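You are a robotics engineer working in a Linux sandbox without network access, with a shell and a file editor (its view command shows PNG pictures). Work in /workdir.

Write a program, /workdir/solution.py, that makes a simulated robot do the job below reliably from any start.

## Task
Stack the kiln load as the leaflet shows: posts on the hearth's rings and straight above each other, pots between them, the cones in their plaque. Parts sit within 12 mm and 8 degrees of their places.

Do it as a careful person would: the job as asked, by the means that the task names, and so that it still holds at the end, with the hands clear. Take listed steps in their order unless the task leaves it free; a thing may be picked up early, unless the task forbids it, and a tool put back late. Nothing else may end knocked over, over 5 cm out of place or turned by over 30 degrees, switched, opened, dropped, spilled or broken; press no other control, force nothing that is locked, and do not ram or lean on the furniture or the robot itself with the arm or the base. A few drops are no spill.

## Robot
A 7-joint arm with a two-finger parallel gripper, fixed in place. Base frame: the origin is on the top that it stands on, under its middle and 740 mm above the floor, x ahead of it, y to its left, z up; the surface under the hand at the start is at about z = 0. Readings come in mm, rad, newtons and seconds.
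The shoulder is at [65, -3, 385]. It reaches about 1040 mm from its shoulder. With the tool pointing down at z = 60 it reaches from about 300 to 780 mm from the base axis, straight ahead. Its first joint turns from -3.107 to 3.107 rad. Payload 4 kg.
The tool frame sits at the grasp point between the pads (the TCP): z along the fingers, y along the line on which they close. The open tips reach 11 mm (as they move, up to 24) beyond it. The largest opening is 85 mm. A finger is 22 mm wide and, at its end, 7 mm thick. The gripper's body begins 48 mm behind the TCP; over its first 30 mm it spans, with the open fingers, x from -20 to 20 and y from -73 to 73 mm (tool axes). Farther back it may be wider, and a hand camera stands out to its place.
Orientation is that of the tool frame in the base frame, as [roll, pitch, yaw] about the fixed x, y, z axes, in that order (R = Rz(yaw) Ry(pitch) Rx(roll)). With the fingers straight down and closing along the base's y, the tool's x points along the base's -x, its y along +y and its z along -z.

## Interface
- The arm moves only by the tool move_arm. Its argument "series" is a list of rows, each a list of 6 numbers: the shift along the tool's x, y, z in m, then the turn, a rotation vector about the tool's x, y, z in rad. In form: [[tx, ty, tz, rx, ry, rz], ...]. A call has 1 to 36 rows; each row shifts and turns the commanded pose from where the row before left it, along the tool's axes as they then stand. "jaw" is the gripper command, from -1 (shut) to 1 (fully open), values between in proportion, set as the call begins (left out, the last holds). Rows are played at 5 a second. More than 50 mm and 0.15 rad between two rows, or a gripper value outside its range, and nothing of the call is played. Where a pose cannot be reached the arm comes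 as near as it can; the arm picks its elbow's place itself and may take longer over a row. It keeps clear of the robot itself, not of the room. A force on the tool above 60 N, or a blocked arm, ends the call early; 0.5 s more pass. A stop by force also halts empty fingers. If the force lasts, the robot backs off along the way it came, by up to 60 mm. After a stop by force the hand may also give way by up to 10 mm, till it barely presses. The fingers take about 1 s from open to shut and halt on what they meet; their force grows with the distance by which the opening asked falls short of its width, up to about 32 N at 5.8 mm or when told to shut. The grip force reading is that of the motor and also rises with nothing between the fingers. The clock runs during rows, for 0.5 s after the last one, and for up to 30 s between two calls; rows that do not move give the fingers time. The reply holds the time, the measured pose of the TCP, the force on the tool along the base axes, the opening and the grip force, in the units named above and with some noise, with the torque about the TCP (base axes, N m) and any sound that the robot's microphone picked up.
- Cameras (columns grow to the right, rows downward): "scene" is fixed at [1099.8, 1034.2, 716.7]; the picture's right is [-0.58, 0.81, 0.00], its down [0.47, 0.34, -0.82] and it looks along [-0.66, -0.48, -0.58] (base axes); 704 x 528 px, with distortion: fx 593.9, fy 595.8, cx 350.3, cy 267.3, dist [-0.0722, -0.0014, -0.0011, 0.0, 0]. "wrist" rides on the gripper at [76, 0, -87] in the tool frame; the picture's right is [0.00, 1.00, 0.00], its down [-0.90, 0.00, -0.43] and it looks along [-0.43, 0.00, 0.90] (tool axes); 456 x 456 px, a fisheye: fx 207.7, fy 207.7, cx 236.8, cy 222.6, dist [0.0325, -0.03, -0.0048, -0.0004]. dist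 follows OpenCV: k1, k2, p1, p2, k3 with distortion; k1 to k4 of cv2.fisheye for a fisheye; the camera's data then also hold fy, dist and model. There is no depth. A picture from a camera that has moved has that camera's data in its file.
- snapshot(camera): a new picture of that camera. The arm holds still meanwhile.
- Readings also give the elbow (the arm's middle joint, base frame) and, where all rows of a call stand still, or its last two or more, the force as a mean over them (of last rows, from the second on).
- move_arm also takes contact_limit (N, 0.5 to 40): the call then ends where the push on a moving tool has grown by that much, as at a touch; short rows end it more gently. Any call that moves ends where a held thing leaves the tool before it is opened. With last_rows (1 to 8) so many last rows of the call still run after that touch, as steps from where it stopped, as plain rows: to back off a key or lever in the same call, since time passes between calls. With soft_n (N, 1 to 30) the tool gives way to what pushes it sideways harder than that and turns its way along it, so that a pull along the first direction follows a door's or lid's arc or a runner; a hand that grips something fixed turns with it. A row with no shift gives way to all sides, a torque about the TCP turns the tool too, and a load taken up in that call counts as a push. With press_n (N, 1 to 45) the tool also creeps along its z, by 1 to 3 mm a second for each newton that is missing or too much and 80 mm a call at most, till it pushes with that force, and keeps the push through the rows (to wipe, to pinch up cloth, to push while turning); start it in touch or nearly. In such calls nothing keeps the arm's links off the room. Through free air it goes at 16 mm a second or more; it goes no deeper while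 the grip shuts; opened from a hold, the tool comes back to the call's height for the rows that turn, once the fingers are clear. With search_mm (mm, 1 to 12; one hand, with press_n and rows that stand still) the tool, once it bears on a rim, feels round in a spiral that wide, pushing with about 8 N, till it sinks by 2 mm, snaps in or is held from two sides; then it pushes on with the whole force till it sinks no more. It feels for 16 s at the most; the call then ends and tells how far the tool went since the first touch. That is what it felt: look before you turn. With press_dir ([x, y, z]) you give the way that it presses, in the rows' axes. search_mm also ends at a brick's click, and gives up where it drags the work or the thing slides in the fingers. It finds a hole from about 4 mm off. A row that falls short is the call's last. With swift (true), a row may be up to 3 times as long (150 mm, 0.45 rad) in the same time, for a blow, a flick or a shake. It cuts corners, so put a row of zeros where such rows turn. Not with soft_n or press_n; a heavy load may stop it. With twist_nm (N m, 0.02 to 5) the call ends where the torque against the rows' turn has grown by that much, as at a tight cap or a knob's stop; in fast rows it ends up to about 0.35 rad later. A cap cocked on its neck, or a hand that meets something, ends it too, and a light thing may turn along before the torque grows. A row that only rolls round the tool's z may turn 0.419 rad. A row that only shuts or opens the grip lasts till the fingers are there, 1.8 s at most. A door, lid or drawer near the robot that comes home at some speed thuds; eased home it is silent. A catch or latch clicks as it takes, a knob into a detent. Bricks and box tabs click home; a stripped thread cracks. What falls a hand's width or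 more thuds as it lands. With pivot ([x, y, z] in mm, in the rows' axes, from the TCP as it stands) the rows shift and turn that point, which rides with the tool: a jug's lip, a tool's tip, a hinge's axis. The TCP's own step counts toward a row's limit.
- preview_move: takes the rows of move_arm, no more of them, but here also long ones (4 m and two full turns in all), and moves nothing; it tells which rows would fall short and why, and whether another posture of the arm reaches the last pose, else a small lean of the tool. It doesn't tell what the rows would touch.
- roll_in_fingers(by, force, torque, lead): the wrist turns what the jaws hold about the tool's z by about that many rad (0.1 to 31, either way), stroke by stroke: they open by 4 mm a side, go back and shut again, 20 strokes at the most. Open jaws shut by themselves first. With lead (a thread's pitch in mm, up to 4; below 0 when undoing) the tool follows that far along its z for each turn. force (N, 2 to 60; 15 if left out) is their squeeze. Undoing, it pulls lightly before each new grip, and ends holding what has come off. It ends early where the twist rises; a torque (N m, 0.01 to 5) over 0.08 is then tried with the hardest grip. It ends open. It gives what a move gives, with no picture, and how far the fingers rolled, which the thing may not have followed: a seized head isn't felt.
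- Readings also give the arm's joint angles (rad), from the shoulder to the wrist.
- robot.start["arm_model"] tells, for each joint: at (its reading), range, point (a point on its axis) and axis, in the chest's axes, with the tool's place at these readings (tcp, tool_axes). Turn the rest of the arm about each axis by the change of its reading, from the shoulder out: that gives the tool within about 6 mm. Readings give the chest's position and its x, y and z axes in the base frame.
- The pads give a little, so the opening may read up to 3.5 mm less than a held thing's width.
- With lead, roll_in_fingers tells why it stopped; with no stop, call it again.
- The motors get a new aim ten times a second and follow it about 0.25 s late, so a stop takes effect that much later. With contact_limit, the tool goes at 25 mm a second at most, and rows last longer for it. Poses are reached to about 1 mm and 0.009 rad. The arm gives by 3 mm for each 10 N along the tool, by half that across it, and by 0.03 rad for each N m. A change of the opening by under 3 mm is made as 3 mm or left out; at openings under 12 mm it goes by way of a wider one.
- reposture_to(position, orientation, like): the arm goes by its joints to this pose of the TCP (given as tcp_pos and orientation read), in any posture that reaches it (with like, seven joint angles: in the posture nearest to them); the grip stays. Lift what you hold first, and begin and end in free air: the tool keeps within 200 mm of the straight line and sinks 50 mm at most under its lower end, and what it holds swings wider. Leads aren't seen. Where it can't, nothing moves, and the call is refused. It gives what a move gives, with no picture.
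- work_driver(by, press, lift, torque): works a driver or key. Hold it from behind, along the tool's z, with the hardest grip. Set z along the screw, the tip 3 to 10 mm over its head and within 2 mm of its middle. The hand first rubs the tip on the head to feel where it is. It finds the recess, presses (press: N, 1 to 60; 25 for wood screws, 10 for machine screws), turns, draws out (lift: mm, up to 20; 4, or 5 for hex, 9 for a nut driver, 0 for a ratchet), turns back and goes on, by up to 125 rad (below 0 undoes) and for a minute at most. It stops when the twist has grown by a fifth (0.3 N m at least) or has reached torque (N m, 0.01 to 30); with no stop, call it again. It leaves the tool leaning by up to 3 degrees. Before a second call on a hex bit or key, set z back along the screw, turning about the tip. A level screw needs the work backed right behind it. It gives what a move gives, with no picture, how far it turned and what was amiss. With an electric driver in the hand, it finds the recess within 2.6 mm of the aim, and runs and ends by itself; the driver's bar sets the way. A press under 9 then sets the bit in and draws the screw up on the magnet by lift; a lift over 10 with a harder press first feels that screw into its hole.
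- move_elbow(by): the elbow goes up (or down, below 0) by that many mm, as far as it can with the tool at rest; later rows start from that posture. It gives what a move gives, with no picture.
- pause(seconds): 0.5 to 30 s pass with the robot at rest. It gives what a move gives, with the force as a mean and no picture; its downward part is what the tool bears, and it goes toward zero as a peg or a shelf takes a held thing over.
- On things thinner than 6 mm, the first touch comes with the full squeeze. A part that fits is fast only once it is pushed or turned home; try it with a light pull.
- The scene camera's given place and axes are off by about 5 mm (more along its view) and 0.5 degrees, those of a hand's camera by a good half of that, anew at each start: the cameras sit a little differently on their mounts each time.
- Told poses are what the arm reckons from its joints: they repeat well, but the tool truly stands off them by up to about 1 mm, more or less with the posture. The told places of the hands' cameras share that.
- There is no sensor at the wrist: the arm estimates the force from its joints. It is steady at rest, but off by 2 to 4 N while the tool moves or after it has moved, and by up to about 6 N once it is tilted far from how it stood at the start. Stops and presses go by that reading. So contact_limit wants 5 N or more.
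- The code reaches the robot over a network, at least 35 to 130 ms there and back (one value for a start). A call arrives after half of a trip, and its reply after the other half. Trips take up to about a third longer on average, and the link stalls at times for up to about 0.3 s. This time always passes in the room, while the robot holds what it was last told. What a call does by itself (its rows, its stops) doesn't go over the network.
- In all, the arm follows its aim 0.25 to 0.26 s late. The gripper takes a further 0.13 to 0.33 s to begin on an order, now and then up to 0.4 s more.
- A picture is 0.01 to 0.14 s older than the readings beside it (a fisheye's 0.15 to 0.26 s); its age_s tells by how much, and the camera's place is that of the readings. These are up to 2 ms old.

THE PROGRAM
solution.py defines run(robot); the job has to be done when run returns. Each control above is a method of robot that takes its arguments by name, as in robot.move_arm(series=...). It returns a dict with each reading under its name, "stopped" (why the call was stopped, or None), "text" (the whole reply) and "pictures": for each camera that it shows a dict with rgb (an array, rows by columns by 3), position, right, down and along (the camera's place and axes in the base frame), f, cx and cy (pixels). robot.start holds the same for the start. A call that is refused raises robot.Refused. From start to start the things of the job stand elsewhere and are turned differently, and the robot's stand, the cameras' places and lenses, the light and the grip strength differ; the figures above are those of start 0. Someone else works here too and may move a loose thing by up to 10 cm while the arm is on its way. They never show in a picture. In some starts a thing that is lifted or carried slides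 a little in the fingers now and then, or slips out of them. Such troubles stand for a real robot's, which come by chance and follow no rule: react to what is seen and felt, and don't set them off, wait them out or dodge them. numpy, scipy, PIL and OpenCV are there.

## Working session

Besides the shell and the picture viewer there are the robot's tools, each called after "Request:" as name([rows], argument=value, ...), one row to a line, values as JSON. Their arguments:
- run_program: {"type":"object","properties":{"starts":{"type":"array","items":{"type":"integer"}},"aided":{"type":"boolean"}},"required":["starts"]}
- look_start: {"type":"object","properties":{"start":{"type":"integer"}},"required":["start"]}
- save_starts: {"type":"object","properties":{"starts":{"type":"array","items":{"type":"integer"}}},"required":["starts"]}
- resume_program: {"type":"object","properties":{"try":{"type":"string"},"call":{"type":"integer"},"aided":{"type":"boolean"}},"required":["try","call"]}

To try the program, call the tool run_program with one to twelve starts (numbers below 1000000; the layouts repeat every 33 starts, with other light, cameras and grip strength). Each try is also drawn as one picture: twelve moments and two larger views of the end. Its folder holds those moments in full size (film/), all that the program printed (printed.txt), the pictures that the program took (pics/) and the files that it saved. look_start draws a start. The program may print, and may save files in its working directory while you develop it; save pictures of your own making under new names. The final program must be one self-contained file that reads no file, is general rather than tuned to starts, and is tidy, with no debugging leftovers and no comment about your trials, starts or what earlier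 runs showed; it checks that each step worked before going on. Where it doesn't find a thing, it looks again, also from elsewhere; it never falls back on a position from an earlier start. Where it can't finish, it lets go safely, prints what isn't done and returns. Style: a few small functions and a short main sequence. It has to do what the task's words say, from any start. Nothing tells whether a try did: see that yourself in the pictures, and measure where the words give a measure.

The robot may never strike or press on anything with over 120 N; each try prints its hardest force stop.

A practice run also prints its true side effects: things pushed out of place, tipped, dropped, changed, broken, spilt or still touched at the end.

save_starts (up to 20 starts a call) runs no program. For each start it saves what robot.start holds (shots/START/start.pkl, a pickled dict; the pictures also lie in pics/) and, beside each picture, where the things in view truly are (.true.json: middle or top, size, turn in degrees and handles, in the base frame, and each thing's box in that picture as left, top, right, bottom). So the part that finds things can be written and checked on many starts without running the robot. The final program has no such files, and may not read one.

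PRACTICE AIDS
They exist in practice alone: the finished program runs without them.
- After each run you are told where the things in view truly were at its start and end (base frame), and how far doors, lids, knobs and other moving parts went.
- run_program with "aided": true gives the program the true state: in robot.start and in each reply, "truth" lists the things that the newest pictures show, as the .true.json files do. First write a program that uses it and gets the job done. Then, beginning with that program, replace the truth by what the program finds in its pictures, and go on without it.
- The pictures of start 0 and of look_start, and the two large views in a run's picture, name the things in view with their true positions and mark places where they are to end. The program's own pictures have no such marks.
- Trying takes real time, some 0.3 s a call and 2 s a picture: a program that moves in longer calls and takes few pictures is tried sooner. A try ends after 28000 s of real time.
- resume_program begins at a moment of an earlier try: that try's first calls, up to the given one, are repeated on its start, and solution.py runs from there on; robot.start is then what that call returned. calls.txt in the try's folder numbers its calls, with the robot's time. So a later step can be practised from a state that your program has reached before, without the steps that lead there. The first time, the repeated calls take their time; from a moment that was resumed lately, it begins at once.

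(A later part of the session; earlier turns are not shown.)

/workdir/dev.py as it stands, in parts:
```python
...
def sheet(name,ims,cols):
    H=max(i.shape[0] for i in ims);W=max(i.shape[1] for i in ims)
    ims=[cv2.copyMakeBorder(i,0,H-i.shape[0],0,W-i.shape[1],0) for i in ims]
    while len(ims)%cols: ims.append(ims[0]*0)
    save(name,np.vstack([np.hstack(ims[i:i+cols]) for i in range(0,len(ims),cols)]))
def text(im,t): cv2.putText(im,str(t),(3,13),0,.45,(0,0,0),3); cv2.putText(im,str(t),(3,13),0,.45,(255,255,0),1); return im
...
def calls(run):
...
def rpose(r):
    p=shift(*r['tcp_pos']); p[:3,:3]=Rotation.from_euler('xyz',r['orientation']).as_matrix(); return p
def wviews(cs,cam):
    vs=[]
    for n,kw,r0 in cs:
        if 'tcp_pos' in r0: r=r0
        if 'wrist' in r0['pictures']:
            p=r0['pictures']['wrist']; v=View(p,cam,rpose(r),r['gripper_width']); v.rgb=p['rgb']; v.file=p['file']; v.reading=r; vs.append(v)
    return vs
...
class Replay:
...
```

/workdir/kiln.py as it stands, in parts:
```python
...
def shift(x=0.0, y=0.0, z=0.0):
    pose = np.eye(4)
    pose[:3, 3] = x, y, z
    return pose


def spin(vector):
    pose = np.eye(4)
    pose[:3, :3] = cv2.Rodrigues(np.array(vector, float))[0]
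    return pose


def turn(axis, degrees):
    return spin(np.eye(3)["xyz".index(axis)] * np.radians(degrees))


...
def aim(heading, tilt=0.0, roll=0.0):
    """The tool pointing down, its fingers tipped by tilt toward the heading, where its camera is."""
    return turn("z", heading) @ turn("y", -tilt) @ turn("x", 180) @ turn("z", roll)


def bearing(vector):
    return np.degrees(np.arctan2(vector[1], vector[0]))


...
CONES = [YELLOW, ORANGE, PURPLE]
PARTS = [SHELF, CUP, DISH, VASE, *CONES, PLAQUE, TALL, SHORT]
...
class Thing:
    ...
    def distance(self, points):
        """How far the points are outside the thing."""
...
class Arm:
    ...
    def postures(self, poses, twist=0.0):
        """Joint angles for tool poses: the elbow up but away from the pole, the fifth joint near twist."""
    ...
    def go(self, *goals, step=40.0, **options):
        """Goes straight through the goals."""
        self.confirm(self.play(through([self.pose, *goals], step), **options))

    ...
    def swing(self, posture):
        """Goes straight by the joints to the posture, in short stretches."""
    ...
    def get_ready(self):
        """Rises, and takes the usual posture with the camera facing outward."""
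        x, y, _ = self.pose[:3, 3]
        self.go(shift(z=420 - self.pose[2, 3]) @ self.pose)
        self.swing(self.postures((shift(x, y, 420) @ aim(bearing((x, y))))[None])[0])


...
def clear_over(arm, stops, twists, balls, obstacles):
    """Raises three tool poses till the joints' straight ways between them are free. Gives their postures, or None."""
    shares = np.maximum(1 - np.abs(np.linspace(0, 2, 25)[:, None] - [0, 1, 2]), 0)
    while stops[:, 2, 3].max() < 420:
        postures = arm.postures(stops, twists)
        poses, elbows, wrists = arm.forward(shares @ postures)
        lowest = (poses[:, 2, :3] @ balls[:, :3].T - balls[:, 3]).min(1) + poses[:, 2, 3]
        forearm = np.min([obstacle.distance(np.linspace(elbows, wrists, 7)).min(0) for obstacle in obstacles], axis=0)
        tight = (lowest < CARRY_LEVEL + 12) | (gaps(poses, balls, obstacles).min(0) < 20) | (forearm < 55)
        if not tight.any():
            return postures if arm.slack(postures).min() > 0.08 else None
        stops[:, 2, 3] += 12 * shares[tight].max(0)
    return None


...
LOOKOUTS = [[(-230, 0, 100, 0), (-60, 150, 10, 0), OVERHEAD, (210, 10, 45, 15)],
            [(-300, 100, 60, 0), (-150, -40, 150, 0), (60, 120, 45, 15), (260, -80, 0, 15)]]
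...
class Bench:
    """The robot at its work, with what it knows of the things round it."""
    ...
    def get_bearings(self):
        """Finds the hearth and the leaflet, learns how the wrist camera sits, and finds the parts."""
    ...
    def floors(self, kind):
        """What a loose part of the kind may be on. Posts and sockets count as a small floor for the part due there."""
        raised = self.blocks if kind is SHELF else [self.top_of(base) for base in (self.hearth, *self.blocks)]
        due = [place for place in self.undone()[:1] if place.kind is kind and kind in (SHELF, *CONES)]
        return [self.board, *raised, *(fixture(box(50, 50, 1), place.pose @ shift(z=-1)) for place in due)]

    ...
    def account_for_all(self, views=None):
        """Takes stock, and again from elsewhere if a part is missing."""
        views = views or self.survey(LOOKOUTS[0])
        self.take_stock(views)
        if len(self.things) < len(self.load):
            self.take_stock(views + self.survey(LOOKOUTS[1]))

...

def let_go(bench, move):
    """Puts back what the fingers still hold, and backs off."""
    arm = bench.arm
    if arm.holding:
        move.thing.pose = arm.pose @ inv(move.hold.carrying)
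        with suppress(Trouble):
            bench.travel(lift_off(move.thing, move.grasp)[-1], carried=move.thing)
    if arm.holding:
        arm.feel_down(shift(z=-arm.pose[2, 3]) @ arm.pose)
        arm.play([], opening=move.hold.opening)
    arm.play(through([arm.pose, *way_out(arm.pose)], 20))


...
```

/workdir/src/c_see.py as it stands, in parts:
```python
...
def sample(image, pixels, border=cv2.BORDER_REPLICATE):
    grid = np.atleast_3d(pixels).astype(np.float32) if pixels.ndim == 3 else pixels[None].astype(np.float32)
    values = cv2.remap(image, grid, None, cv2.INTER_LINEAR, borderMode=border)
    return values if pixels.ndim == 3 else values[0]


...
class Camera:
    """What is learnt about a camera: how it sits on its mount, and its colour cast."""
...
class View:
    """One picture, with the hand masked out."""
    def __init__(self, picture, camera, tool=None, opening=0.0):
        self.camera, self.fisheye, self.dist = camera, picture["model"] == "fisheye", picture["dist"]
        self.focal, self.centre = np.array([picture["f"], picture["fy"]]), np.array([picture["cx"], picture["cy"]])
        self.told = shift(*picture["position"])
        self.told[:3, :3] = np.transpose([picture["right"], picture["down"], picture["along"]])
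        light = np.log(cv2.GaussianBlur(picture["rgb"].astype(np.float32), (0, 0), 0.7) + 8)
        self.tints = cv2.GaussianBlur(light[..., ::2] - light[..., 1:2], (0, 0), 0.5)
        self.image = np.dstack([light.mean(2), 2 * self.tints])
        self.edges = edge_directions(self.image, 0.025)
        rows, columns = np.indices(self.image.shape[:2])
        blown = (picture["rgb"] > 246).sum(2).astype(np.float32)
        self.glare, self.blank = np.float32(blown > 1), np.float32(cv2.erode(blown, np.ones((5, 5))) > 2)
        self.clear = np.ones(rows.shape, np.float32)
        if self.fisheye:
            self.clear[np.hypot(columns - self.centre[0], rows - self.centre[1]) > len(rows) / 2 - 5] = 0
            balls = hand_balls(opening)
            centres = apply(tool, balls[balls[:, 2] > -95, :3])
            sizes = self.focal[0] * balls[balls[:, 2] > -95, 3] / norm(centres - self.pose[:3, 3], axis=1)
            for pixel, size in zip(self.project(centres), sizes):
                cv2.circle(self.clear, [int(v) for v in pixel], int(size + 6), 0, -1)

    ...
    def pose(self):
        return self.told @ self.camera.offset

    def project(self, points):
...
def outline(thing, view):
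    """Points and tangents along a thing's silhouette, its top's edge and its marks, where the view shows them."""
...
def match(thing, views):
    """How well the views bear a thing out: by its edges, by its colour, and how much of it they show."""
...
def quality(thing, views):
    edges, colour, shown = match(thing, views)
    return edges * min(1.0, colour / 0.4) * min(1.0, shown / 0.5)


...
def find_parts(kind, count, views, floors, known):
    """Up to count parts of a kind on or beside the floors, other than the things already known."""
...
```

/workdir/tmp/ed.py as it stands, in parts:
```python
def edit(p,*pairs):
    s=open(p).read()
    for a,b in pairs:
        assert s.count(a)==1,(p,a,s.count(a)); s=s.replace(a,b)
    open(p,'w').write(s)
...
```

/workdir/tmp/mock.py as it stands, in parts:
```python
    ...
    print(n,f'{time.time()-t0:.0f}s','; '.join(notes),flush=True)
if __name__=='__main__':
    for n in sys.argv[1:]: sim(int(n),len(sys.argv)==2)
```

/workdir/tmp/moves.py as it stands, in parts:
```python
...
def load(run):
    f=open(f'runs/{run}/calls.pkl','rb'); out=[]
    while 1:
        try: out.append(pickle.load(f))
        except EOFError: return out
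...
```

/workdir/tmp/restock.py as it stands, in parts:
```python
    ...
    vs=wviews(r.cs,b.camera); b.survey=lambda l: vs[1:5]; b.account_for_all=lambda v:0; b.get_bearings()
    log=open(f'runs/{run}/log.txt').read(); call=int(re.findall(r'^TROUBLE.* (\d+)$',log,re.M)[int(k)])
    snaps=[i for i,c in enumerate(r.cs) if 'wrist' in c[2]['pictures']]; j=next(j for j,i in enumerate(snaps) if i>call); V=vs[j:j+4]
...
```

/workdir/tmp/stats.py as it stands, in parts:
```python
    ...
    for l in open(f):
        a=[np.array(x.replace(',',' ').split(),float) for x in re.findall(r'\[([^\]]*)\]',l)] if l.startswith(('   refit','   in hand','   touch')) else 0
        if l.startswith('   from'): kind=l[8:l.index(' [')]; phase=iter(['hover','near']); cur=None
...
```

```bash
cd /workdir; grep -v guess runs/021_start128/log.txt | grep -n -B12 -A26 -E "TROUBLE the (vase|plaque)" | cut -c1-170 | head -100; grep guess runs/021_start128/log.txt | grep plaque | tail -8
```

```text
223-STEP vase [494.47 275.04 164.  ] 0 2 2
224-   options 1212 [9, 9, 9]
225-   from vase [694.85 514.38  12.  ] to [494.47 275.04 164.  ] tilt 30 30 width 25
226-   picture 321 t 601.8
227-   refit vase [0.34 0.76 0.  ] 0.0 [0.91 0.23 1.  ] [695.18 515.14  12.  ]
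228-   picture 324 t 604.8
229-   refit vase [ 0.36 -0.12  0.  ] 0.0 [0.92 0.34 1.  ] [695.55 515.02  12.  ]
230-   grip 26.0 32.8 [3.4, -0.5, 1.0] [ 0.05  0.24 -0.49]
231-   lifted 26.0 [1.01, 0.46, -0.31]
232-   touch [ 0.2  -1.21  0.25] [1.8, 0.4, 1.4] True 26.0
233-   picture 335 t 626.5
234-   refit vase [ 0.99 -0.65  0.  ] 0.0 [0.93 0.17 1.  ] [495.47 274.38 164.  ]
235:TROUBLE the vase is not where it was put 335
236-   picture 340 t 635.5
237-   picture 344 t 642.4
238-   picture 348 t 650.1
239-   picture 352 t 654.6
240-   refit shelf [ 0.15 -0.03  0.  ] 0.0 [0.76 0.42 2.92] [449.69 302.33 156.  ]
241-   refit vase [ 0.58 -0.08  0.  ] 0.0 [0.82 0.6  2.94] [495.06 274.95 164.  ]
242-   found vase [836.8  452.29  43.  ] 0 0.94
243-   found yellow cone [ 64.6  440.87  42.  ] 0 0.69
244-   found orange cone [174.72 441.09  42.  ] 0 0.73
245-   found purple cone [130.7  460.38  42.  ] 0 0.73
246-   found plaque [296.71 482.97  20.  ] 0 0.81
247-STEP vase [405.47 274.77 164.  ] 0 1 1
248-   options 219 [21, 23, 23]
249-   from vase [836.8  452.29  12.  ] to [405.47 274.77 164.  ] tilt 45 45 width 25
250-   picture 356 t 664.5
251-   refit vase [ 0.58 -0.34  0.  ] 0.0 [0.94 0.29 1.  ] [837.38 451.96  12.  ]
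252-   picture 359 t 667.4
253-   refit vase [ 0.17 -0.82  0.  ] 0.0 [0.95 0.43 1.  ] [837.54 451.13  12.  ]
254-   grip 25.6 33.1 [1.1, 0.2, 0.4] [ 0.89  0.06 -0.42]
255-   lifted 25.6 [2.66, -0.4, -0.3]
256-   touch [0.05 0.12 0.72] [-0.6, -1.2, 3.0] True 25.6
257-   picture 370 t 691.2
258-   refit vase [1.22 0.6  0.  ] 0.0 [0.95 0.48 1.  ] [406.69 275.37 164.  ]
259-STEP plaque [449.76 345.4  164.  ] 0 1 1
260-   options 15 [141, 143, 147]
261-   from plaque [296.71 482.97  12.  ] to [449.76 345.4  164.  ] tilt 0 0 width 34
262-   picture 374 t 697.6
263-   refit plaque [0.41 0.47 0.  ] 0.5 [0.92 0.47 1.  ] [297.12 483.43  12.  ]
264-   picture 377 t 700.5
265-   refit plaque [0.05 0.12 0.  ] 0.3 [0.92 0.57 1.  ] [297.17 483.56  12.  ]
266-   grip 34.1 32.4 [1.6, -0.7, 0.8] [ 0.16 -0.08 -0.41]
267-   lifted 34.1 [0.57, 1.1, -2.6]
268-   touch [0.14 0.2  0.21] [0.6, -1.0, -0.4] True 34.1
269-   picture 388 t 723.2
270-   refit plaque [1.33 1.37 0.  ] 0.1 [0.73 0.24 1.  ] [451.09 346.77 164.  ]
271:TROUBLE the plaque is not where it was put 388
272-   picture 393 t 734.1
273-   picture 397 t 741.0
274-   picture 401 t 748.8
275-   picture 405 t 753.4
276-   refit shelf [-0.16  0.18  0.  ] 0.0 [0.65 0.4  2.92] [449.53 302.51 156.  ]
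277-   refit vase [-0.13  0.35  0.  ] 0.0 [0.83 0.63 2.94] [494.93 275.3  164.  ]
278-   refit vase [-0.28  0.65  0.  ] 0.0 [0.85 0.77 3.34] [406.41 276.01 164.  ]
279-   refit plaque [0.91 0.64 0.  ] 0.2 [0.69 0.24 3.  ] [450.67 346.04 164.  ]
280-   found yellow cone [ 64.77 440.95  42.  ] 0 0.7
281-   found orange cone [174.55 441.3   42.  ] 0 0.72
282-   found purple cone [130.67 460.55  42.  ] 0 0.72
283-   picture 409 t 765.0
284-   picture 413 t 773.8
285-   picture 417 t 781.7
286-   picture 421 t 786.1
287-   refit shelf [-0.18  0.29  0.  ] 0.0 [0.67 0.4  4.69] [449.51 302.62 156.  ]
288-   refit vase [-0.06  0.06  0.  ] 0.0 [0.83 0.63 2.94] [494.87 275.36 164.  ]
289-   refit vase [-0.23 -0.04  0.  ] 0.0 [0.83 0.77 4.68] [406.18 275.97 164.  ]
290-   found yellow cone [ 65.01 440.84  42.  ] 0 0.73
291-   found orange cone [174.78 441.2   42.  ] 0 0.64
292-   found purple cone [131.03 460.29  42.  ] 0 0.73
293-STEP plaque [449.76 345.4  164.  ] 0 0 0
294-   options 0 []
295-TROUBLE no plaque was found that can be brought to its place 421
296-   picture 427 t 802.0
297-   picture 431 t 809.0
      guess plaque standing [415.93 531.82  20.  ] 0 0.38
      guess plaque standing [446.55 531.75  20.  ] 0 0.37
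      guess plaque standing [450.69 346.06 172.  ] 0 0.42
      guess plaque standing [450.67 345.89 172.  ] 0 0.41
      guess plaque standing [842.9  266.83  60.  ] 0 0.37
      guess plaque standing [416.33 531.67  20.  ] 0 0.38
      guess plaque standing [446.9  531.84  20.  ] 0 0.38
      guess plaque standing [450.6  345.94 172.  ] 0 0.42
```

```bash
cd /workdir; python - <<'EOF'
from dev import *
cs=calls('021_start128'); cam=Camera(); ims=[]
for i,(n,kw,r) in enumerate(cs):
    if n=='snapshot' and 325<i<425: ims.append(text(r['pictures']['wrist']['rgb'].copy(),i))
print(len(ims)); sheet('a',ims[:20],5)
EOF
```

```text
19
```

View /workdir/tmp/a.png

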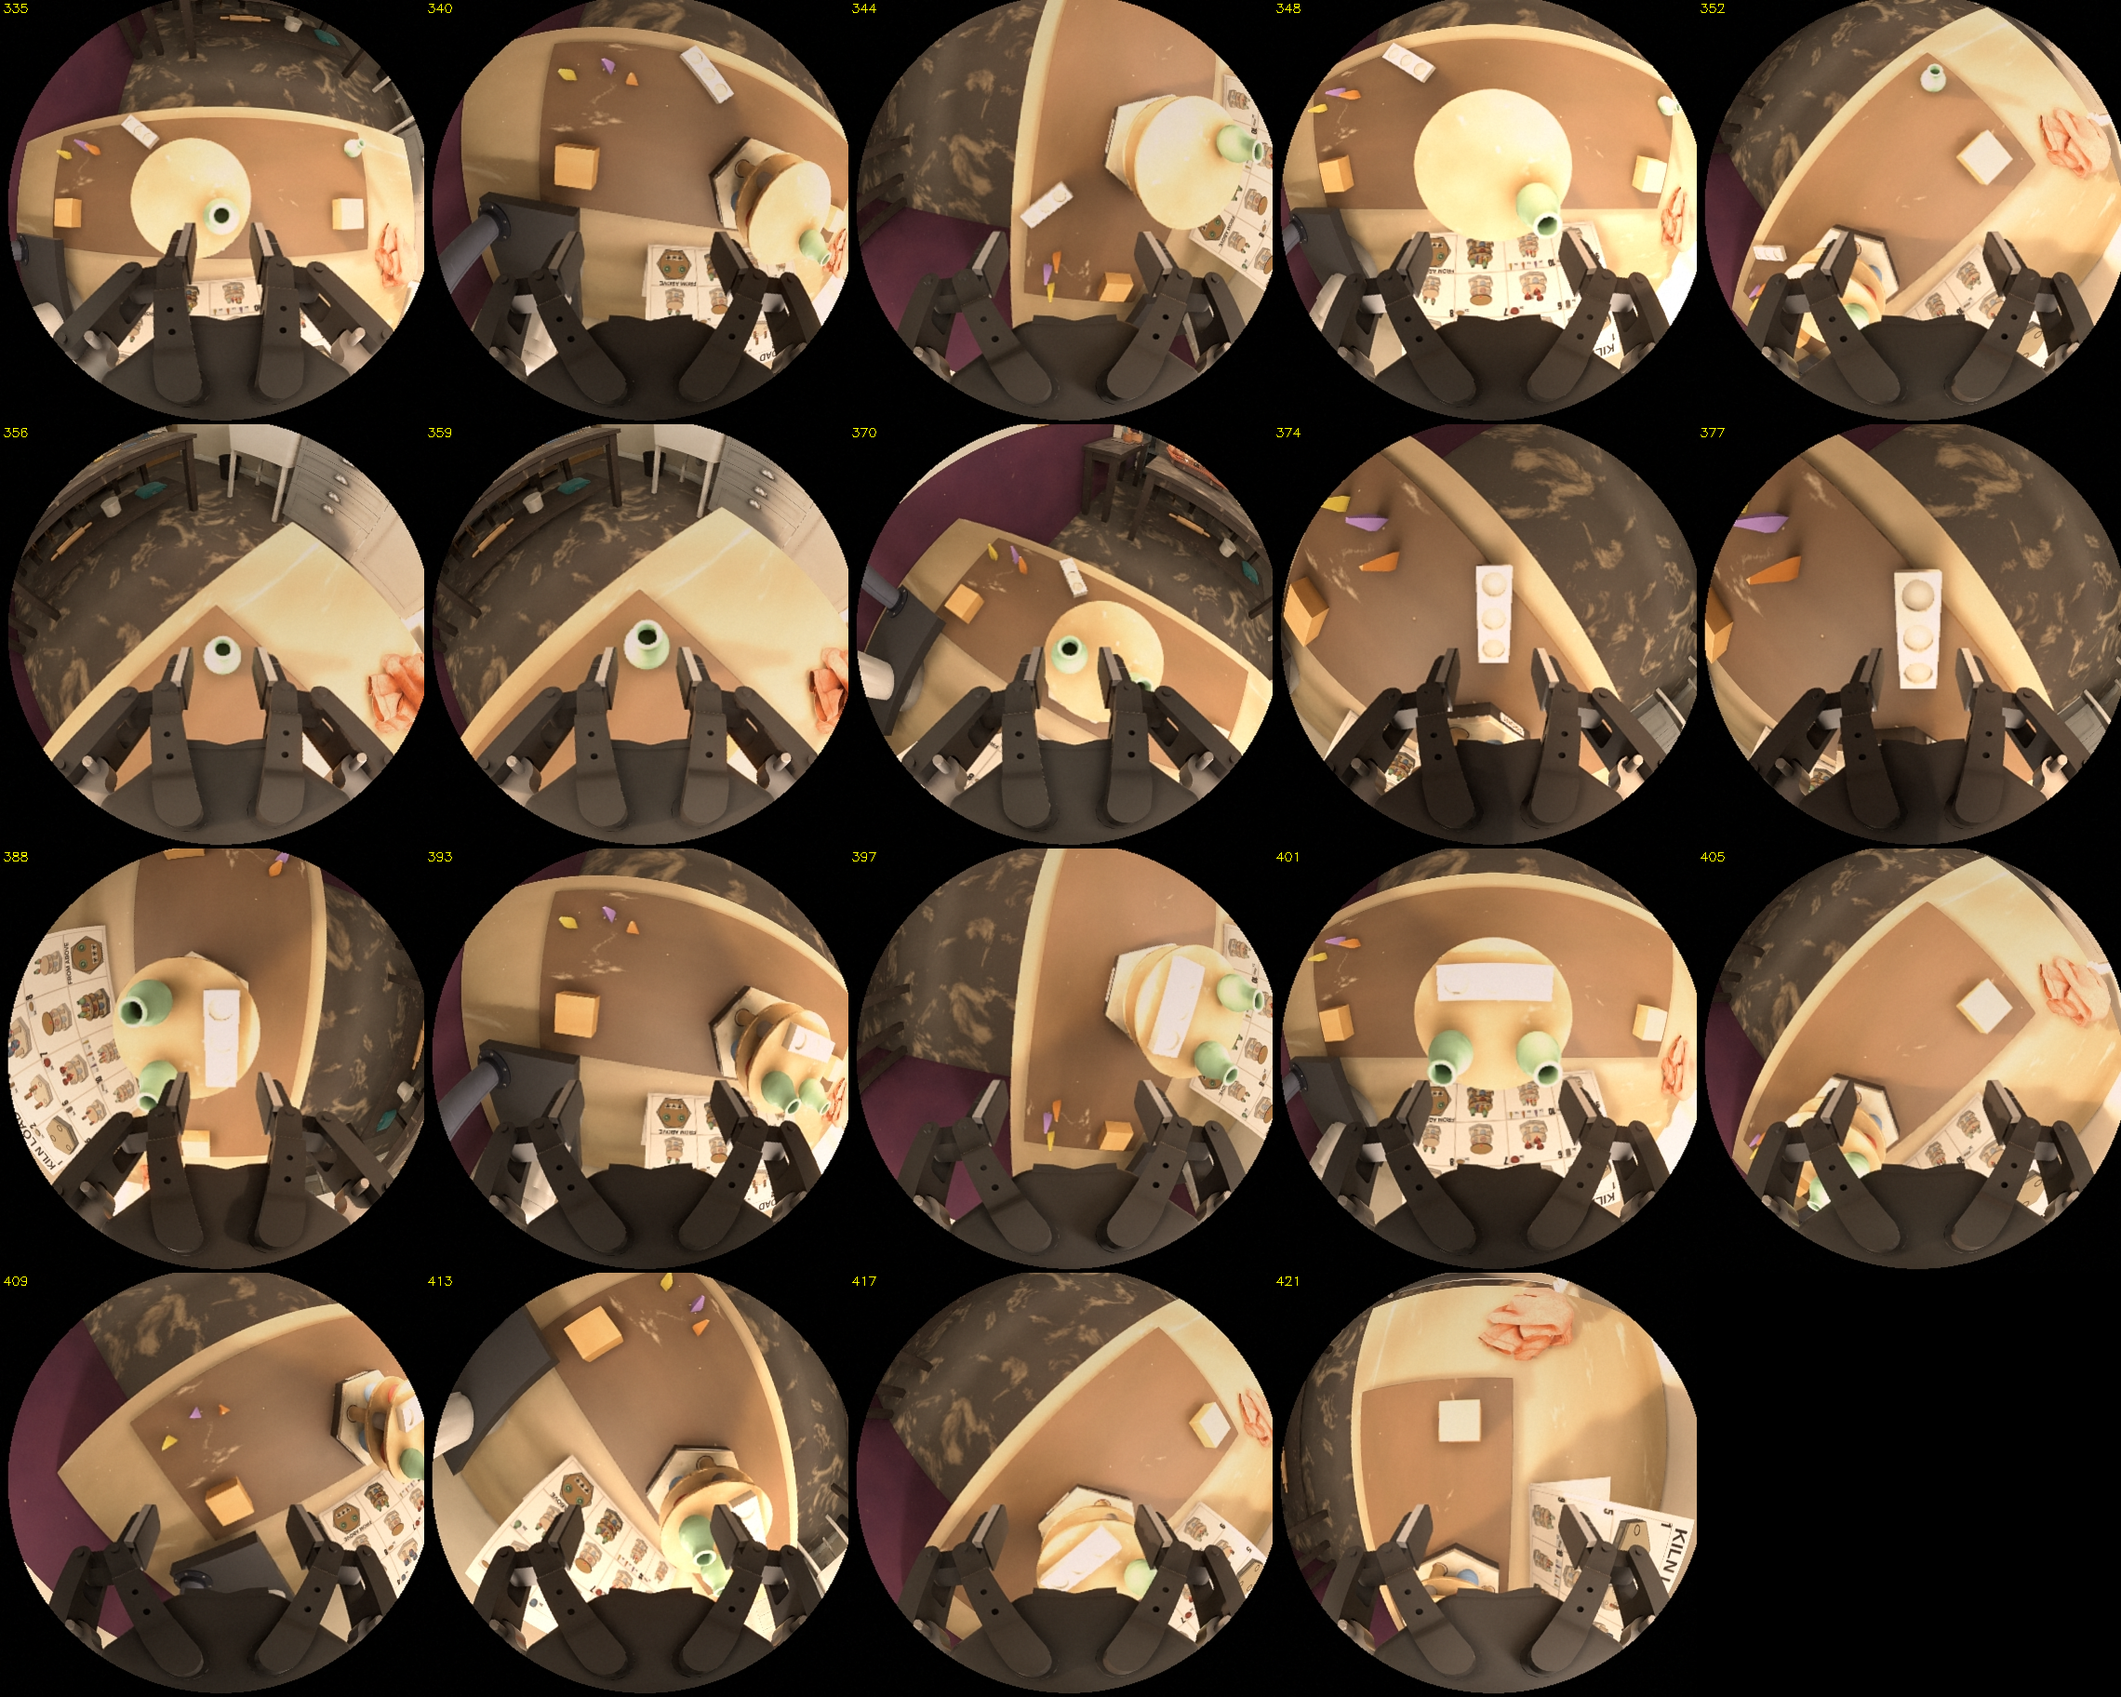

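```bash
cd /workdir; python - <<'EOF'
from dev import *
cs=calls('021_start128')
p=cs[388][2]['pictures']['wrist']['rgb']; print(p[215:250:8,230:250:5].reshape(-1,3).T)
p=cs[335][2]['pictures']['wrist']['rgb']; print(p[215,222:258:3].T); print(p[170,180:250:8].T)
for run in sorted(glob.glob('runs/019*')+glob.glob('runs/021*')+glob.glob('runs/016*')):
    fs=sorted(glob.glob(run+'/pics/*wrist.png'))
    if len(fs)<9: continue
    P=np.array([np.percentile(cv2.GaussianBlur(cv2.imread(f)[:,:,::-1],(0,0),1).reshape(-1,3),99.9,axis=0) for f in fs[::3]])
    print(run,'max',P.max(0),'median',np.median(P,0),'min',P.min(0))
EOF
```

```text
[[239 242 241 239 240 242 240 240 242 242 241 243 242 242 244 244 243 243 244 240]
 [223 225 224 220 224 225 223 224 227 226 226 227 226 226 228 227 227 227 226 221]
 [209 213 215 197 216 216 215 215 217 218 217 217 217 218 220 219 218 218 215 202]]
[[240 230 235 235 238 235 236 236 239 240 244 245]
 [189 184 209 224 229 227 227 226 224 212 215 221]
 [120 116 146 165 176 175 177 173 166 148 150 161]]
[[242 240 240 241 239 238 239 242 240]
 [221 217 220 220 222 222 222 225 224]
 [182 163 166 168 173 178 182 184 190]]
runs/016_start12 max [255. 255. 254.] median [242. 239. 235.] min [225. 224. 206.]
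runs/016_start14 max [255. 255. 254.] median [254. 241. 234.] min [225. 204. 183.]
runs/016_start2 max [232. 245. 251.] median [214. 224. 228.] min [199. 207. 205.]
runs/016_start4 max [255. 255. 254.] median [248. 241. 231.] min [229. 198. 160.]
runs/016_start6 max [255. 255. 255.] median [255. 255. 255.] min [255. 252. 243.]
runs/016_start8 max [255. 255. 255.] median [255. 255. 255.] min [228. 198. 158.]
runs/019_start116 max [255. 255. 255.] median [254. 254. 250.] min [237. 235. 219.]
runs/019_start117 max [255. 255. 235.] median [255. 225. 204.] min [233. 185. 142.]
runs/019_start118 max [255. 255. 255.] median [255. 255. 253.] min [209. 184. 153.]
runs/019_start119 max [255. 255. 255.] median [255. 246. 231.] min [206. 174. 142.]
runs/019_start120 max [255. 255. 254.] median [255. 253. 243.] min [242. 210. 189.]
runs/019_start121 max [255. 255. 251.] median [255. 239. 225.] min [231. 207. 169.]
runs/019_start122 max [255. 250. 244.] median [235. 230. 222.] min [224. 216. 188.]
runs/019_start123 max [255. 255. 237.] median [254. 241. 216.] min [231. 213. 174.]
runs/019_start124 max [255. 253. 245.] median [242. 229. 219.] min [218. 185. 150.]
runs/019_start126 max [255. 255. 248.] median [255. 246. 223.] min [224. 174. 134.]
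runs/021_start1001 max [255. 255. 252.] median [237.   233.5  223.53] min [212. 210. 191.]
runs/021_start103 max [250. 245. 226.] median [234. 220. 203.] min [195. 174. 145.]
runs/021_start125 max [255. 252. 236.] median [250. 229. 215.] min [227. 172. 143.]
runs/021_start127 max [255. 255. 255.] median [252. 251. 242.] min [233. 225. 195.]
runs/021_start128 max [255. 255. 250.] median [253. 231. 218.] min [223. 195. 166.]
runs/021_start129 max [255. 255. 255.] median [255. 255. 255.] min [255. 237. 200.]
runs/021_start133 max [255. 255. 252.] median [255.   250.   223.07] min [236. 207. 174.]
```

```bash
cd /workdir; cat > tmp/looks.py <<'EOF'
"""Collects (run, picture, kind, pose, camera) of single-view refits, and the rgb inside the thing."""
import sys,re
from dev import *
KN={k.name:k for k in PARTS}
def arrs(l): return [np.array(x.replace(',',' ').split(),float) for x in re.findall(r'\[([^\]]*)\]',l)]
def looks(run):
    cs=calls(run); L=open(f'runs/{run}/log.txt').read().split('\n'); cam=Camera(); out=[]
    for i,l in enumerate(L):
        if l.startswith('hearth'):
            a=arrs(l); cam.offset=shift(*a[1])@spin(a[2]/1000); cam.cast=a[3]
        if l.startswith('   refit') and L[i-1].startswith('   picture') and not L[i-2].startswith('   picture'):
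            n=int(L[i-1].split()[1]); a=arrs(l); kind=KN[l[9:l.index(' [')]]
            if a[1][0]<0.5: continue
            r=cs[n][2]; rr=next(c[2] for c in cs[n::-1] if 'tcp_pos' in c[2])
            v=View(r['pictures']['wrist'],cam,rpose(rr),rr['gripper_width']); v.rgb=r['pictures']['wrist']['rgb']
            t=max((Thing(kind,shift(*a[2])@turn('z',y)) for y in np.arange(0,kind.repeat or 1,6)),key=lambda t:match(t,[v])[0])
            out.append((n,t,v))
    return out
if __name__=='__main__':
    D=[]
    for run in sys.argv[2:]:
        run=os.path.basename(run)
        for n,t,v in looks(run):
            px=outline(t,v)[1]; inner=v.project(t.middle)*.4+px*.6
            if len(px)<8 or match(t,[v])[0]<.5: continue
            D.append((run,n,t.kind.name,v.camera.cast,sample(cv2.GaussianBlur(v.rgb.astype(np.float32),(0,0),.9),inner),match(t,[v])))
    pickle.dump(D,open(sys.argv[1],'wb'))
EOF
export OMP_NUM_THREADS=1; python tmp/looks.py tmp/l1.pkl runs/016* runs/021_start{1001,103,125,127,128,129,133} & python tmp/looks.py tmp/l2.pkl runs/019_start{116,117,118,119,120,121,122,123,124,126}; wait
python - <<'EOF'
from dev import *
D=pickle.load(open('tmp/l1.pkl','rb'))+pickle.load(open('tmp/l2.pkl','rb'))
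for k in PARTS:
    d=[x for x in D if x[2]==k.name]; d.sort(key=lambda x:x[5][1])
    print(k.name,len(d),k.tint)
    for x in d[:4]: m=np.median(x[4],0); print('   ',x[0],x[1],'col %.2f'%x[5][1],'cast',x[3],'rgb',m.round(),'tint-cast',np.log((m[::2]+8)/(m[1]+8))-x[3])
EOF
```

```text
shelf 96 (0.19, -0.34)
    021_start128 133 col 0.37 cast [ 0.07 -0.14] rgb [247. 229. 187.] tint-cast [ 0.   -0.05]
    021_start127 131 col 0.41 cast [-0.02 -0.04] rgb [254. 254. 230.] tint-cast [ 0.02 -0.06]
    016_start6 150 col 0.41 cast [-0.04 -0.  ] rgb [254. 254. 254.] tint-cast [ 0.04 -0.  ]
    016_start6 131 col 0.42 cast [-0.04 -0.  ] rgb [254. 254. 248.] tint-cast [ 0.04 -0.02]
cup 208 (-0.18, 0.23)
    021_start128 80 col 0.83 cast [ 0.07 -0.14] rgb [ 73.  86. 106.] tint-cast [-0.22  0.33]
    016_start8 88 col 0.83 cast [-0.01 -0.04] rgb [ 85. 108. 145.] tint-cast [-0.21  0.32]
    021_start128 91 col 0.84 cast [ 0.07 -0.14] rgb [109. 125. 147.] tint-cast [-0.2   0.29]
    016_start6 90 col 0.84 cast [-0.04 -0.  ] rgb [106. 136. 182.] tint-cast [-0.19  0.28]
dish 191 (0.73, -0.16)
    021_start129 208 col 0.87 cast [-0.03  0.01] rgb [254. 135. 116.] tint-cast [ 0.64 -0.15]
    016_start8 230 col 0.87 cast [-0.01 -0.04] rgb [160.  64.  51.] tint-cast [ 0.86 -0.15]
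    021_start128 261 col 0.88 cast [ 0.07 -0.14] rgb [217.  93.  68.] tint-cast [ 0.73 -0.14]
    016_start6 229 col 0.89 cast [-0.04 -0.  ] rgb [208.  91.  71.] tint-cast [ 0.82 -0.22]
vase 146 (-0.18, -0.2)
    021_start128 335 col 0.17 cast [ 0.07 -0.14] rgb [240. 229. 207.] tint-cast [-0.03  0.04]
    021_start128 321 col 0.24 cast [ 0.07 -0.14] rgb [220. 209. 192.] tint-cast [-0.02  0.06]
    019_start122 305 col 0.24 cast [-0.03 -0.06] rgb [222. 230. 213.] tint-cast [-0.01 -0.02]
    016_start12 335 col 0.28 cast [-0.05 -0.04] rgb [238. 248. 234.] tint-cast [ 0.01 -0.01]
yellow cone 67 (0.16, -0.75)
    016_start6 363 col 0.53 cast [-0.04 -0.  ] rgb [254. 253. 184.] tint-cast [ 0.04 -0.31]
    019_start116 348 col 0.78 cast [-0.05 -0.01] rgb [140. 109.  38.] tint-cast [ 0.29 -0.92]
    019_start120 371 col 0.79 cast [-0.04 -0.03] rgb [124.  96.  32.] tint-cast [ 0.28 -0.92]
    019_start118 372 col 0.79 cast [-0.07 -0.03] rgb [113.  89.  31.] tint-cast [ 0.29 -0.9 ]
orange cone 66 (0.5, -0.65)
    016_start6 381 col 0.43 cast [-0.04 -0.  ] rgb [253. 234. 155.] tint-cast [ 0.12 -0.4 ]
    016_start8 376 col 0.75 cast [-0.01 -0.04] rgb [253. 182.  89.] tint-cast [ 0.32 -0.64]
    021_start127 443 col 0.80 cast [-0.02 -0.04] rgb [238. 175.  98.] tint-cast [ 0.32 -0.5 ]
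    019_start123 386 col 0.87 cast [-0.02 -0.07] rgb [183. 114.  58.] tint-cast [ 0.47 -0.55]
purple cone 66 (0.26, 0.33)
    019_start116 384 col 0.67 cast [-0.05 -0.01] rgb [98. 69. 95.] tint-cast [0.37 0.3 ]
    019_start122 412 col 0.68 cast [-0.03 -0.06] rgb [89. 62. 81.] tint-cast [0.35 0.29]
    016_start12 417 col 0.68 cast [-0.05 -0.04] rgb [91. 64. 86.] tint-cast [0.36 0.3 ]
    016_start6 399 col 0.69 cast [-0.04 -0.  ] rgb [253. 213. 251.] tint-cast [0.21 0.16]
plaque 70 (0.05, -0.1)
    021_start128 388 col 0.25 cast [ 0.07 -0.14] rgb [240. 223. 214.] tint-cast [-0.   0.1]
    016_start4 344 col 0.36 cast [-0.07 -0.02] rgb [245. 243. 242.] tint-cast [0.08 0.02]
    019_start122 369 col 0.40 cast [-0.03 -0.06] rgb [228. 225. 221.] tint-cast [0.04 0.05]
    021_start1001 367 col 0.43 cast [-0.06 -0.04] rgb [209. 210. 206.] tint-cast [0.06 0.02]
tall post 207 (0.25, -0.38)
    021_start127 58 col 0.40 cast [-0.02 -0.04] rgb [248. 250. 223.] tint-cast [ 0.01 -0.07]
    016_start6 58 col 0.44 cast [-0.04 -0.  ] rgb [254. 254. 239.] tint-cast [ 0.04 -0.06]
    021_start128 23 col 0.45 cast [ 0.07 -0.14] rgb [244. 226. 184.] tint-cast [ 0.   -0.06]
    021_start129 58 col 0.45 cast [-0.03  0.01] rgb [254. 254. 229.] tint-cast [ 0.03 -0.11]
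short post 210 (0.09, -0.08)
    016_start6 204 col 0.63 cast [-0.04 -0.  ] rgb [254. 254. 243.] tint-cast [ 0.04 -0.04]
    016_start6 186 col 0.67 cast [-0.04 -0.  ] rgb [254. 254. 254.] tint-cast [ 0.04 -0.  ]
    019_start120 216 col 0.68 cast [-0.04 -0.03] rgb [90. 78. 67.] tint-cast [ 0.17 -0.11]
    016_start12 223 col 0.69 cast [-0.05 -0.04] rgb [102.  90.  74.] tint-cast [ 0.16 -0.13]
```

```bash
cd /workdir; python - <<'EOF'
from ed import *
edit('src/c_see.py',
 ('''        blown = (picture["rgb"] > 246).sum(2).astype(np.float32)
        self.glare, self.blank = np.float32(blown > 1), np.float32(cv2.erode(blown, np.ones((5, 5))) > 2)
''','''        self.glare = np.float32(np.clip((np.median(picture["rgb"], axis=2) - 185) / 30, 0, 1))
        self.blank = np.float32(cv2.erode(picture["rgb"].min(2), np.ones((5, 5))) > 246)
'''))
edit('src/e_plan.py',
 ('''    while stops[:, 2, 3].max() < 420:
''','''    ceiling = max(420, stops[:, 2, 3].max())
    while stops[:, 2, 3].max() <= ceiling:
'''))
edit('src/d_arm.py',
 ('''        self.go(shift(z=420 - self.pose[2, 3]) @ self.pose)
        self.swing(self.postures((shift(x, y, 420) @ aim(bearing((x, y))))[None])[0])
''','''        self.go(shift(z=390 - self.pose[2, 3]) @ self.pose)
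        self.swing(self.postures((shift(x, y, 390) @ aim(bearing((x, y))))[None])[0])
'''))
edit('src/f_job.py',
 ('''            let_go(bench, move)
            bench.account_for_all()''','''            if move:
                let_go(bench, move)
            bench.account_for_all()'''))
EOF
./build.sh; cat > tmp/margins.py <<'EOF'
"""Initial stock: weakest true find and best phantom for each kind."""
import sys
from dev import *
import kiln
for run in sys.argv[1:]:
    run=os.path.basename(run); r=Replay(run); b=Bench(r); V=wviews(r.cs[:40],b.camera)[:5]
    b.survey=lambda l: V[1:5] if l is LOOKOUTS[0] else print('SECOND') or []
    b.arm.get_ready=lambda:0
    b.get_bearings(); out=[]; known=list(b.fixtures)
    for k in PARTS:
        mine=[t for t in b.things if t.kind is k]; G=[]
        kiln.say=lambda *a: G.append((a[5]-.1*(a[4]>60),a[3],a[4])) if 'guess' in a[0] else 0
        known+=mine; find_parts(k,1,V,b.floors(k),known); kiln.say=lambda *a:0
        G=[g for g in G if all(o.distance(g[1])>3 for o in known)]; g=max(G,key=lambda g:g[0],default=(0,np.zeros(3),0))
        out.append(f"{k.name[:4]} {min([quality(t,V) for t in mine] or [0]):.2f}/{g[0]:.2f}"+(f"@{g[1].round().astype(int).tolist()}L{g[2]}" if g[0]>(.42 if k in CONES else .52) else ''))
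    print(run[4:],len(b.things),' '.join(out),flush=True)
EOF
export OMP_NUM_THREADS=1; (timeout 570 python tmp/margins.py runs/016_start{6,8,12} runs/021_start{127,128,129} > tmp/o1.txt 2>&1 &); timeout 570 python tmp/margins.py runs/019_start{116,118,120,122} runs/021_start{1001,133} > tmp/o2.txt 2>&1; sleep 5; cat tmp/o1.txt tmp/o2.txt
```

```text
start6 20 shel 0.89/0.00 cup 0.81/0.44 dish 0.87/0.56@[650, 568, 26]L0 vase 0.78/0.62@[312, 564, 31]L72 yell 0.64/0.00 oran 0.65/0.00 purp 0.67/0.00 plaq 0.78/0.41 tall 0.78/0.40 shor 0.85/0.46
start8 20 shel 0.91/0.00 cup 0.89/0.32 dish 0.93/0.41 vase 0.88/0.47 yell 0.64/0.00 oran 0.72/0.00 purp 0.64/0.00 plaq 0.83/0.00 tall 0.79/0.42 shor 0.88/0.28
start12 20 shel 0.87/0.00 cup 0.80/0.00 dish 0.92/0.39 vase 0.87/0.46 yell 0.60/0.00 oran 0.66/0.38 purp 0.67/0.00 plaq 0.75/0.00 tall 0.77/0.47 shor 0.84/0.00
start127 20 shel 0.90/0.00 cup 0.84/0.00 dish 0.92/0.38 vase 0.74/0.47 yell 0.66/0.00 oran 0.63/0.00 purp 0.59/0.00 plaq 0.76/0.39 tall 0.63/0.39 shor 0.78/0.33
start128 20 shel 0.83/0.00 cup 0.87/0.00 dish 0.91/0.40 vase 0.69/0.42 yell 0.69/0.00 oran 0.66/0.00 purp 0.72/0.37 plaq 0.75/0.38 tall 0.77/0.40 shor 0.86/0.25
start116 20 shel 0.87/0.00 cup 0.88/0.30 dish 0.94/0.49 vase 0.85/0.45 yell 0.60/0.00 oran 0.69/0.00 purp 0.71/0.00 plaq 0.77/0.00 tall 0.77/0.43 shor 0.87/0.00
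start118 20 shel 0.81/0.00 cup 0.86/0.00 dish 0.87/0.37 vase 0.84/0.59@[306, 564, 23]L94 yell 0.50/0.00 oran 0.65/0.00 purp 0.64/0.00 plaq 0.79/0.00 tall 0.70/0.43 shor 0.86/0.28
start120 20 shel 0.88/0.00 cup 0.84/0.29 dish 0.83/0.38 vase 0.87/0.50 yell 0.62/0.00 oran 0.68/0.00 purp 0.70/0.00 plaq 0.83/0.00 tall 0.81/0.40 shor 0.88/0.28
start122 20 shel 0.88/0.00 cup 0.89/0.59@[761, 503, 77]L17 dish 0.90/0.46 vase 0.84/0.47 yell 0.59/0.00 oran 0.61/0.37 purp 0.64/0.00 plaq 0.72/0.00 tall 0.70/0.38 shor 0.81/0.00
start1001 20 shel 0.86/0.00 cup 0.87/0.00 dish 0.86/0.47 vase 0.81/0.44 yell 0.62/0.00 oran 0.68/0.00 purp 0.67/0.00 plaq 0.81/0.00 tall 0.80/0.44 shor 0.85/0.00
start133 20 shel 0.89/0.37 cup 0.88/0.31 dish 0.85/0.38 vase 0.85/0.55@[308, 564, 24]L97 yell 0.70/0.00 oran 0.66/0.00 purp 0.66/0.00 plaq 0.87/0.00 tall 0.78/0.45 shor 0.89/0.32
```

```bash
cd /workdir; grep -v guess runs/021_start125/log.txt | grep -B9 -A1 -E "TROUBLE" | cut -c1-170; python - <<'EOF'
from dev import *
cs=calls('021_start125')
for i in list(range(314,321))+list(range(353,359)):
    n,kw,r=cs[i]
    print(i,n,len(kw.get('series',[])),kw.get('position') and np.round(kw['position']),kw.get('like') and np.array(kw['like']),r.get('tcp_pos'),r.get('joint angles'),r.get('stopped'))
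print(cs[319][2]['text'][-400:])
EOF
grep -v guess runs/021_start127/log.txt | grep -B12 -A14 -E "TROUBLE the yellow" | cut -c1-170
```

```text
STEP vase [404.16 374.43 164.  ] 0 1 1
   options 27 [87, 98, 106]
   from vase [834.83 614.62  12.  ] to [404.16 374.43 164.  ] tilt 60 60 width 25
   picture 312 t 580.4
   refit vase [-1.15 -2.71  0.  ] 0.0 [0.95 0.75 1.  ] [833.67 611.9   12.  ]
   picture 315 t 583.4
   refit vase [ 0.26 -0.45  0.  ] 0.0 [0.95 0.78 1.  ] [833.94 611.45  12.  ]
   grip 26.1 35.5 [-1.4, -1.7, -3.4] [-0.17 -0.28 -0.45]
   lifted 26.1 [-0.6, -1.29, -3.97]
TROUBLE the arm fell short 319
   picture 333 t 629.3
--
STEP vase [404.16 374.43 164.  ] 0 1 1
   options 43 [81, 90, 99]
   from vase [832.88 611.97  12.  ] to [404.16 374.43 164.  ] tilt 60 60 width 25
   picture 350 t 662.5
   refit vase [-0.84 -1.31  0.  ] 0.0 [0.96 0.75 1.  ] [832.04 610.66  12.  ]
   picture 353 t 665.4
   refit vase [ 0.15 -0.76  0.  ] 0.0 [0.95 0.75 1.  ] [832.19 609.9   12.  ]
   grip 26.1 35.5 [-1.6, -1.7, -1.5] [ 0.63  0.08 -0.26]
   lifted 26.1 [-0.1, -1.55, -3.01]
TROUBLE the arm fell short 357
   picture 370 t 711.2
314 move_arm 5 None None [798.5, 576.5, 97.1] [0.656, 1.445, 0.131, 0.757, -2.128, 0.225, 2.1] None
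315 snapshot 0 None None None None None
316 move_arm 12 None None [822.7, 600.3, 76.7] [0.668, 1.618, 0.272, 0.398, -1.382, 0.227, 1.192] None
317 move_arm 1 None None [822.6, 600.5, 76.9] [0.667, 1.616, 0.272, 0.398, -1.384, 0.227, 1.192] None
318 move_arm 5 None None [823.0, 600.3, 102.1] [0.672, 1.557, 0.258, 0.459, -1.377, 0.232, 1.204] None
319 move_arm 4 None None [824.6, 600.6, 170.1] [0.688, 1.428, 0.29, 0.555, -1.325, 0.267, 1.133] None
320 move_arm 3 None None [823.0, 600.2, 174.6] [0.693, 1.414, 0.307, 0.565, -1.307, 0.278, 1.1] None
353 snapshot 0 None None None None None
354 move_arm 12 None None [821.4, 599.0, 77.0] [0.654, 1.606, 0.185, 0.419, 1.796, -0.202, -1.901] None
355 move_arm 1 None None [821.5, 599.1, 77.5] [0.654, 1.606, 0.183, 0.419, 1.796, -0.204, -1.901] None
356 move_arm 5 None None [820.4, 598.9, 102.2] [0.656, 1.541, 0.166, 0.492, 1.778, -0.202, -1.862] None
357 move_arm 4 None None [823.1, 599.4, 171.4] [0.682, 1.415, 0.257, 0.574, 1.812, -0.253, -1.974] None
358 move_arm 3 None None [821.3, 598.8, 173.9] [0.689, 1.407, 0.279, 0.583, 1.82, -0.265, -2.004] None
, 0.791]
ft_force: [-0.2, -1.4, -2.2]
mean force: [-0.35, -1.85, -3.98]
moment: [0.4, 0.06, -0.08]
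gripper_width: 26.1
grip_force: 35.6
joint angles: [0.688, 1.428, 0.29, 0.555, -1.325, 0.267, 1.133]
elbow: [386.0, 260.0, 443.1]
joints allow a turn about the tool's z of: [4.189, -3.316]
chest position: [0.1, -0.0, 384.7]
chest axes: [[1.0, 0.0, 0.0001], [0.0, 1.0, 0.0001], [-0.0001, -0.0001, 1.0]]
STEP yellow cone [485.09 445.79 174.  ] 0 1 1
   options 72 [161, 161, 162]
   from yellow cone [ 64.84 540.49  12.  ] to [485.09 445.79 174.  ] tilt 0 0 width 17.5
   picture 393 t 741.0
   refit yellow cone [0.86 0.35 0.  ] 6.2 [0.78 0.88 1.  ] [ 65.69 540.84  12.  ]
   picture 396 t 744.0
   refit yellow cone [0.55 0.48 0.  ] 3.9 [0.81 0.85 1.  ] [ 66.25 541.32  12.  ]
   grip 17.3 39.4 [-0.8, -0.1, 2.6] [-0.1   0.28 -0.5 ]
   lifted 17.3 [-0.76, 0.91, 0.89]
   touch [0.41 0.71 2.  ] [0.6, 0.0, 2.4] True 17.3
   picture 407 t 767.4
   refit yellow cone [-1.01  1.12  0.  ] 0.0 [0.44 0.23 1.  ] [484.08 446.91 174.  ]
TROUBLE the yellow cone is not where it was put 407
   picture 412 t 778.7
   picture 416 t 785.6
   picture 420 t 793.3
   picture 424 t 797.9
   refit shelf [0.13 0.3  0.  ] 0.0 [0.66 0.51 2.99] [447.87 403.35 156.  ]
   refit vase [0.06 0.13 0.  ] 0.0 [0.86 0.72 2.93] [493.75 374.58 164.  ]
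   refit vase [0.11 0.07 0.  ] 0.0 [0.9  0.82 3.  ] [404.96 375.7  164.  ]
   refit yellow cone [-2.34  0.38  0.  ] 2.9 [0.43 0.38 2.96] [482.75 446.17 174.  ]
   refit plaque [-1.   -0.99  0.  ] 0.3 [0.72 0.6  2.99] [448.39 445.03 164.  ]
   found orange cone [174.91 540.6   42.  ] 0 0.68
   found purple cone [135.  544.1  42. ] 0 0.62
STEP orange cone [448.39 445.03 174.  ] 0 1 1
   options 26 [132, 132, 210]
   from orange cone [174.91 540.6   12.  ] to [448.39 445.03 174.  ] tilt 0 0 width 17.5
```

```bash
cd /workdir
python - <<'EOF'
from dev import *
cs=calls('021_start125')
for i in (318,319,320,356,357,358): print(i,np.round(np.array(cs[i][1]['series'])[:,:3]*1000).tolist(),cs[i][2]['tcp_pos'],cs[i][2]['orientation'],cs[i][2]['clock'], cs[i][2]['text'][:60].replace('\n',' '))
cs=calls('021_start127'); ims=[]
for i in (407,412,416,420):
    ims.append(text(cs[i][2]['pictures']['wrist']['rgb'].copy(),i))
sheet('a',ims,4)
EOF
```

```text
318 [[3.0, 0.0, -1.0], [10.0, -0.0, -6.0], [10.0, 0.0, -6.0], [0.0, 0.0, 0.0], [0.0, 0.0, 0.0]] [823.0, 600.3, 102.1] [3.138, -1.047, 0.789] 589.6 clock: 589.6 tcp_pos: [823.0, 600.3, 102.1] orientation: [3.
319 [[26.0, 0.0, -15.0], [26.0, 0.0, -15.0], [0.0, 0.0, 0.0], [0.0, 0.0, 0.0]] [824.6, 600.6, 170.1] [3.136, -1.054, 0.791] 591.2 clock: 591.2 tcp_pos: [824.6, 600.6, 170.1] orientation: [3.
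320 [[11.0, 0.0, -6.0], [0.0, 0.0, 0.0], [0.0, 0.0, 0.0]] [823.0, 600.2, 174.6] [3.136, -1.047, 0.791] 592.5 clock: 592.5 tcp_pos: [823.0, 600.2, 174.6] orientation: [3.
356 [[3.0, 0.0, -2.0], [10.0, -0.0, -6.0], [10.0, 0.0, -6.0], [0.0, 0.0, 0.0], [0.0, 0.0, 0.0]] [820.4, 598.9, 102.2] [-3.142, -1.047, 0.784] 671.6 clock: 671.6 tcp_pos: [820.4, 598.9, 102.2] orientation: [-3
357 [[26.0, 0.0, -15.0], [26.0, 0.0, -15.0], [0.0, 0.0, 0.0], [0.0, 0.0, 0.0]] [823.1, 599.4, 171.4] [3.14, -1.056, 0.787] 673.3 clock: 673.3 tcp_pos: [823.1, 599.4, 171.4] orientation: [3.
358 [[10.0, 0.0, -6.0], [0.0, 0.0, 0.0], [0.0, 0.0, 0.0]] [821.3, 598.8, 173.9] [3.141, -1.047, 0.786] 674.6 clock: 674.6 tcp_pos: [821.3, 598.8, 173.9] orientation: [3.
```

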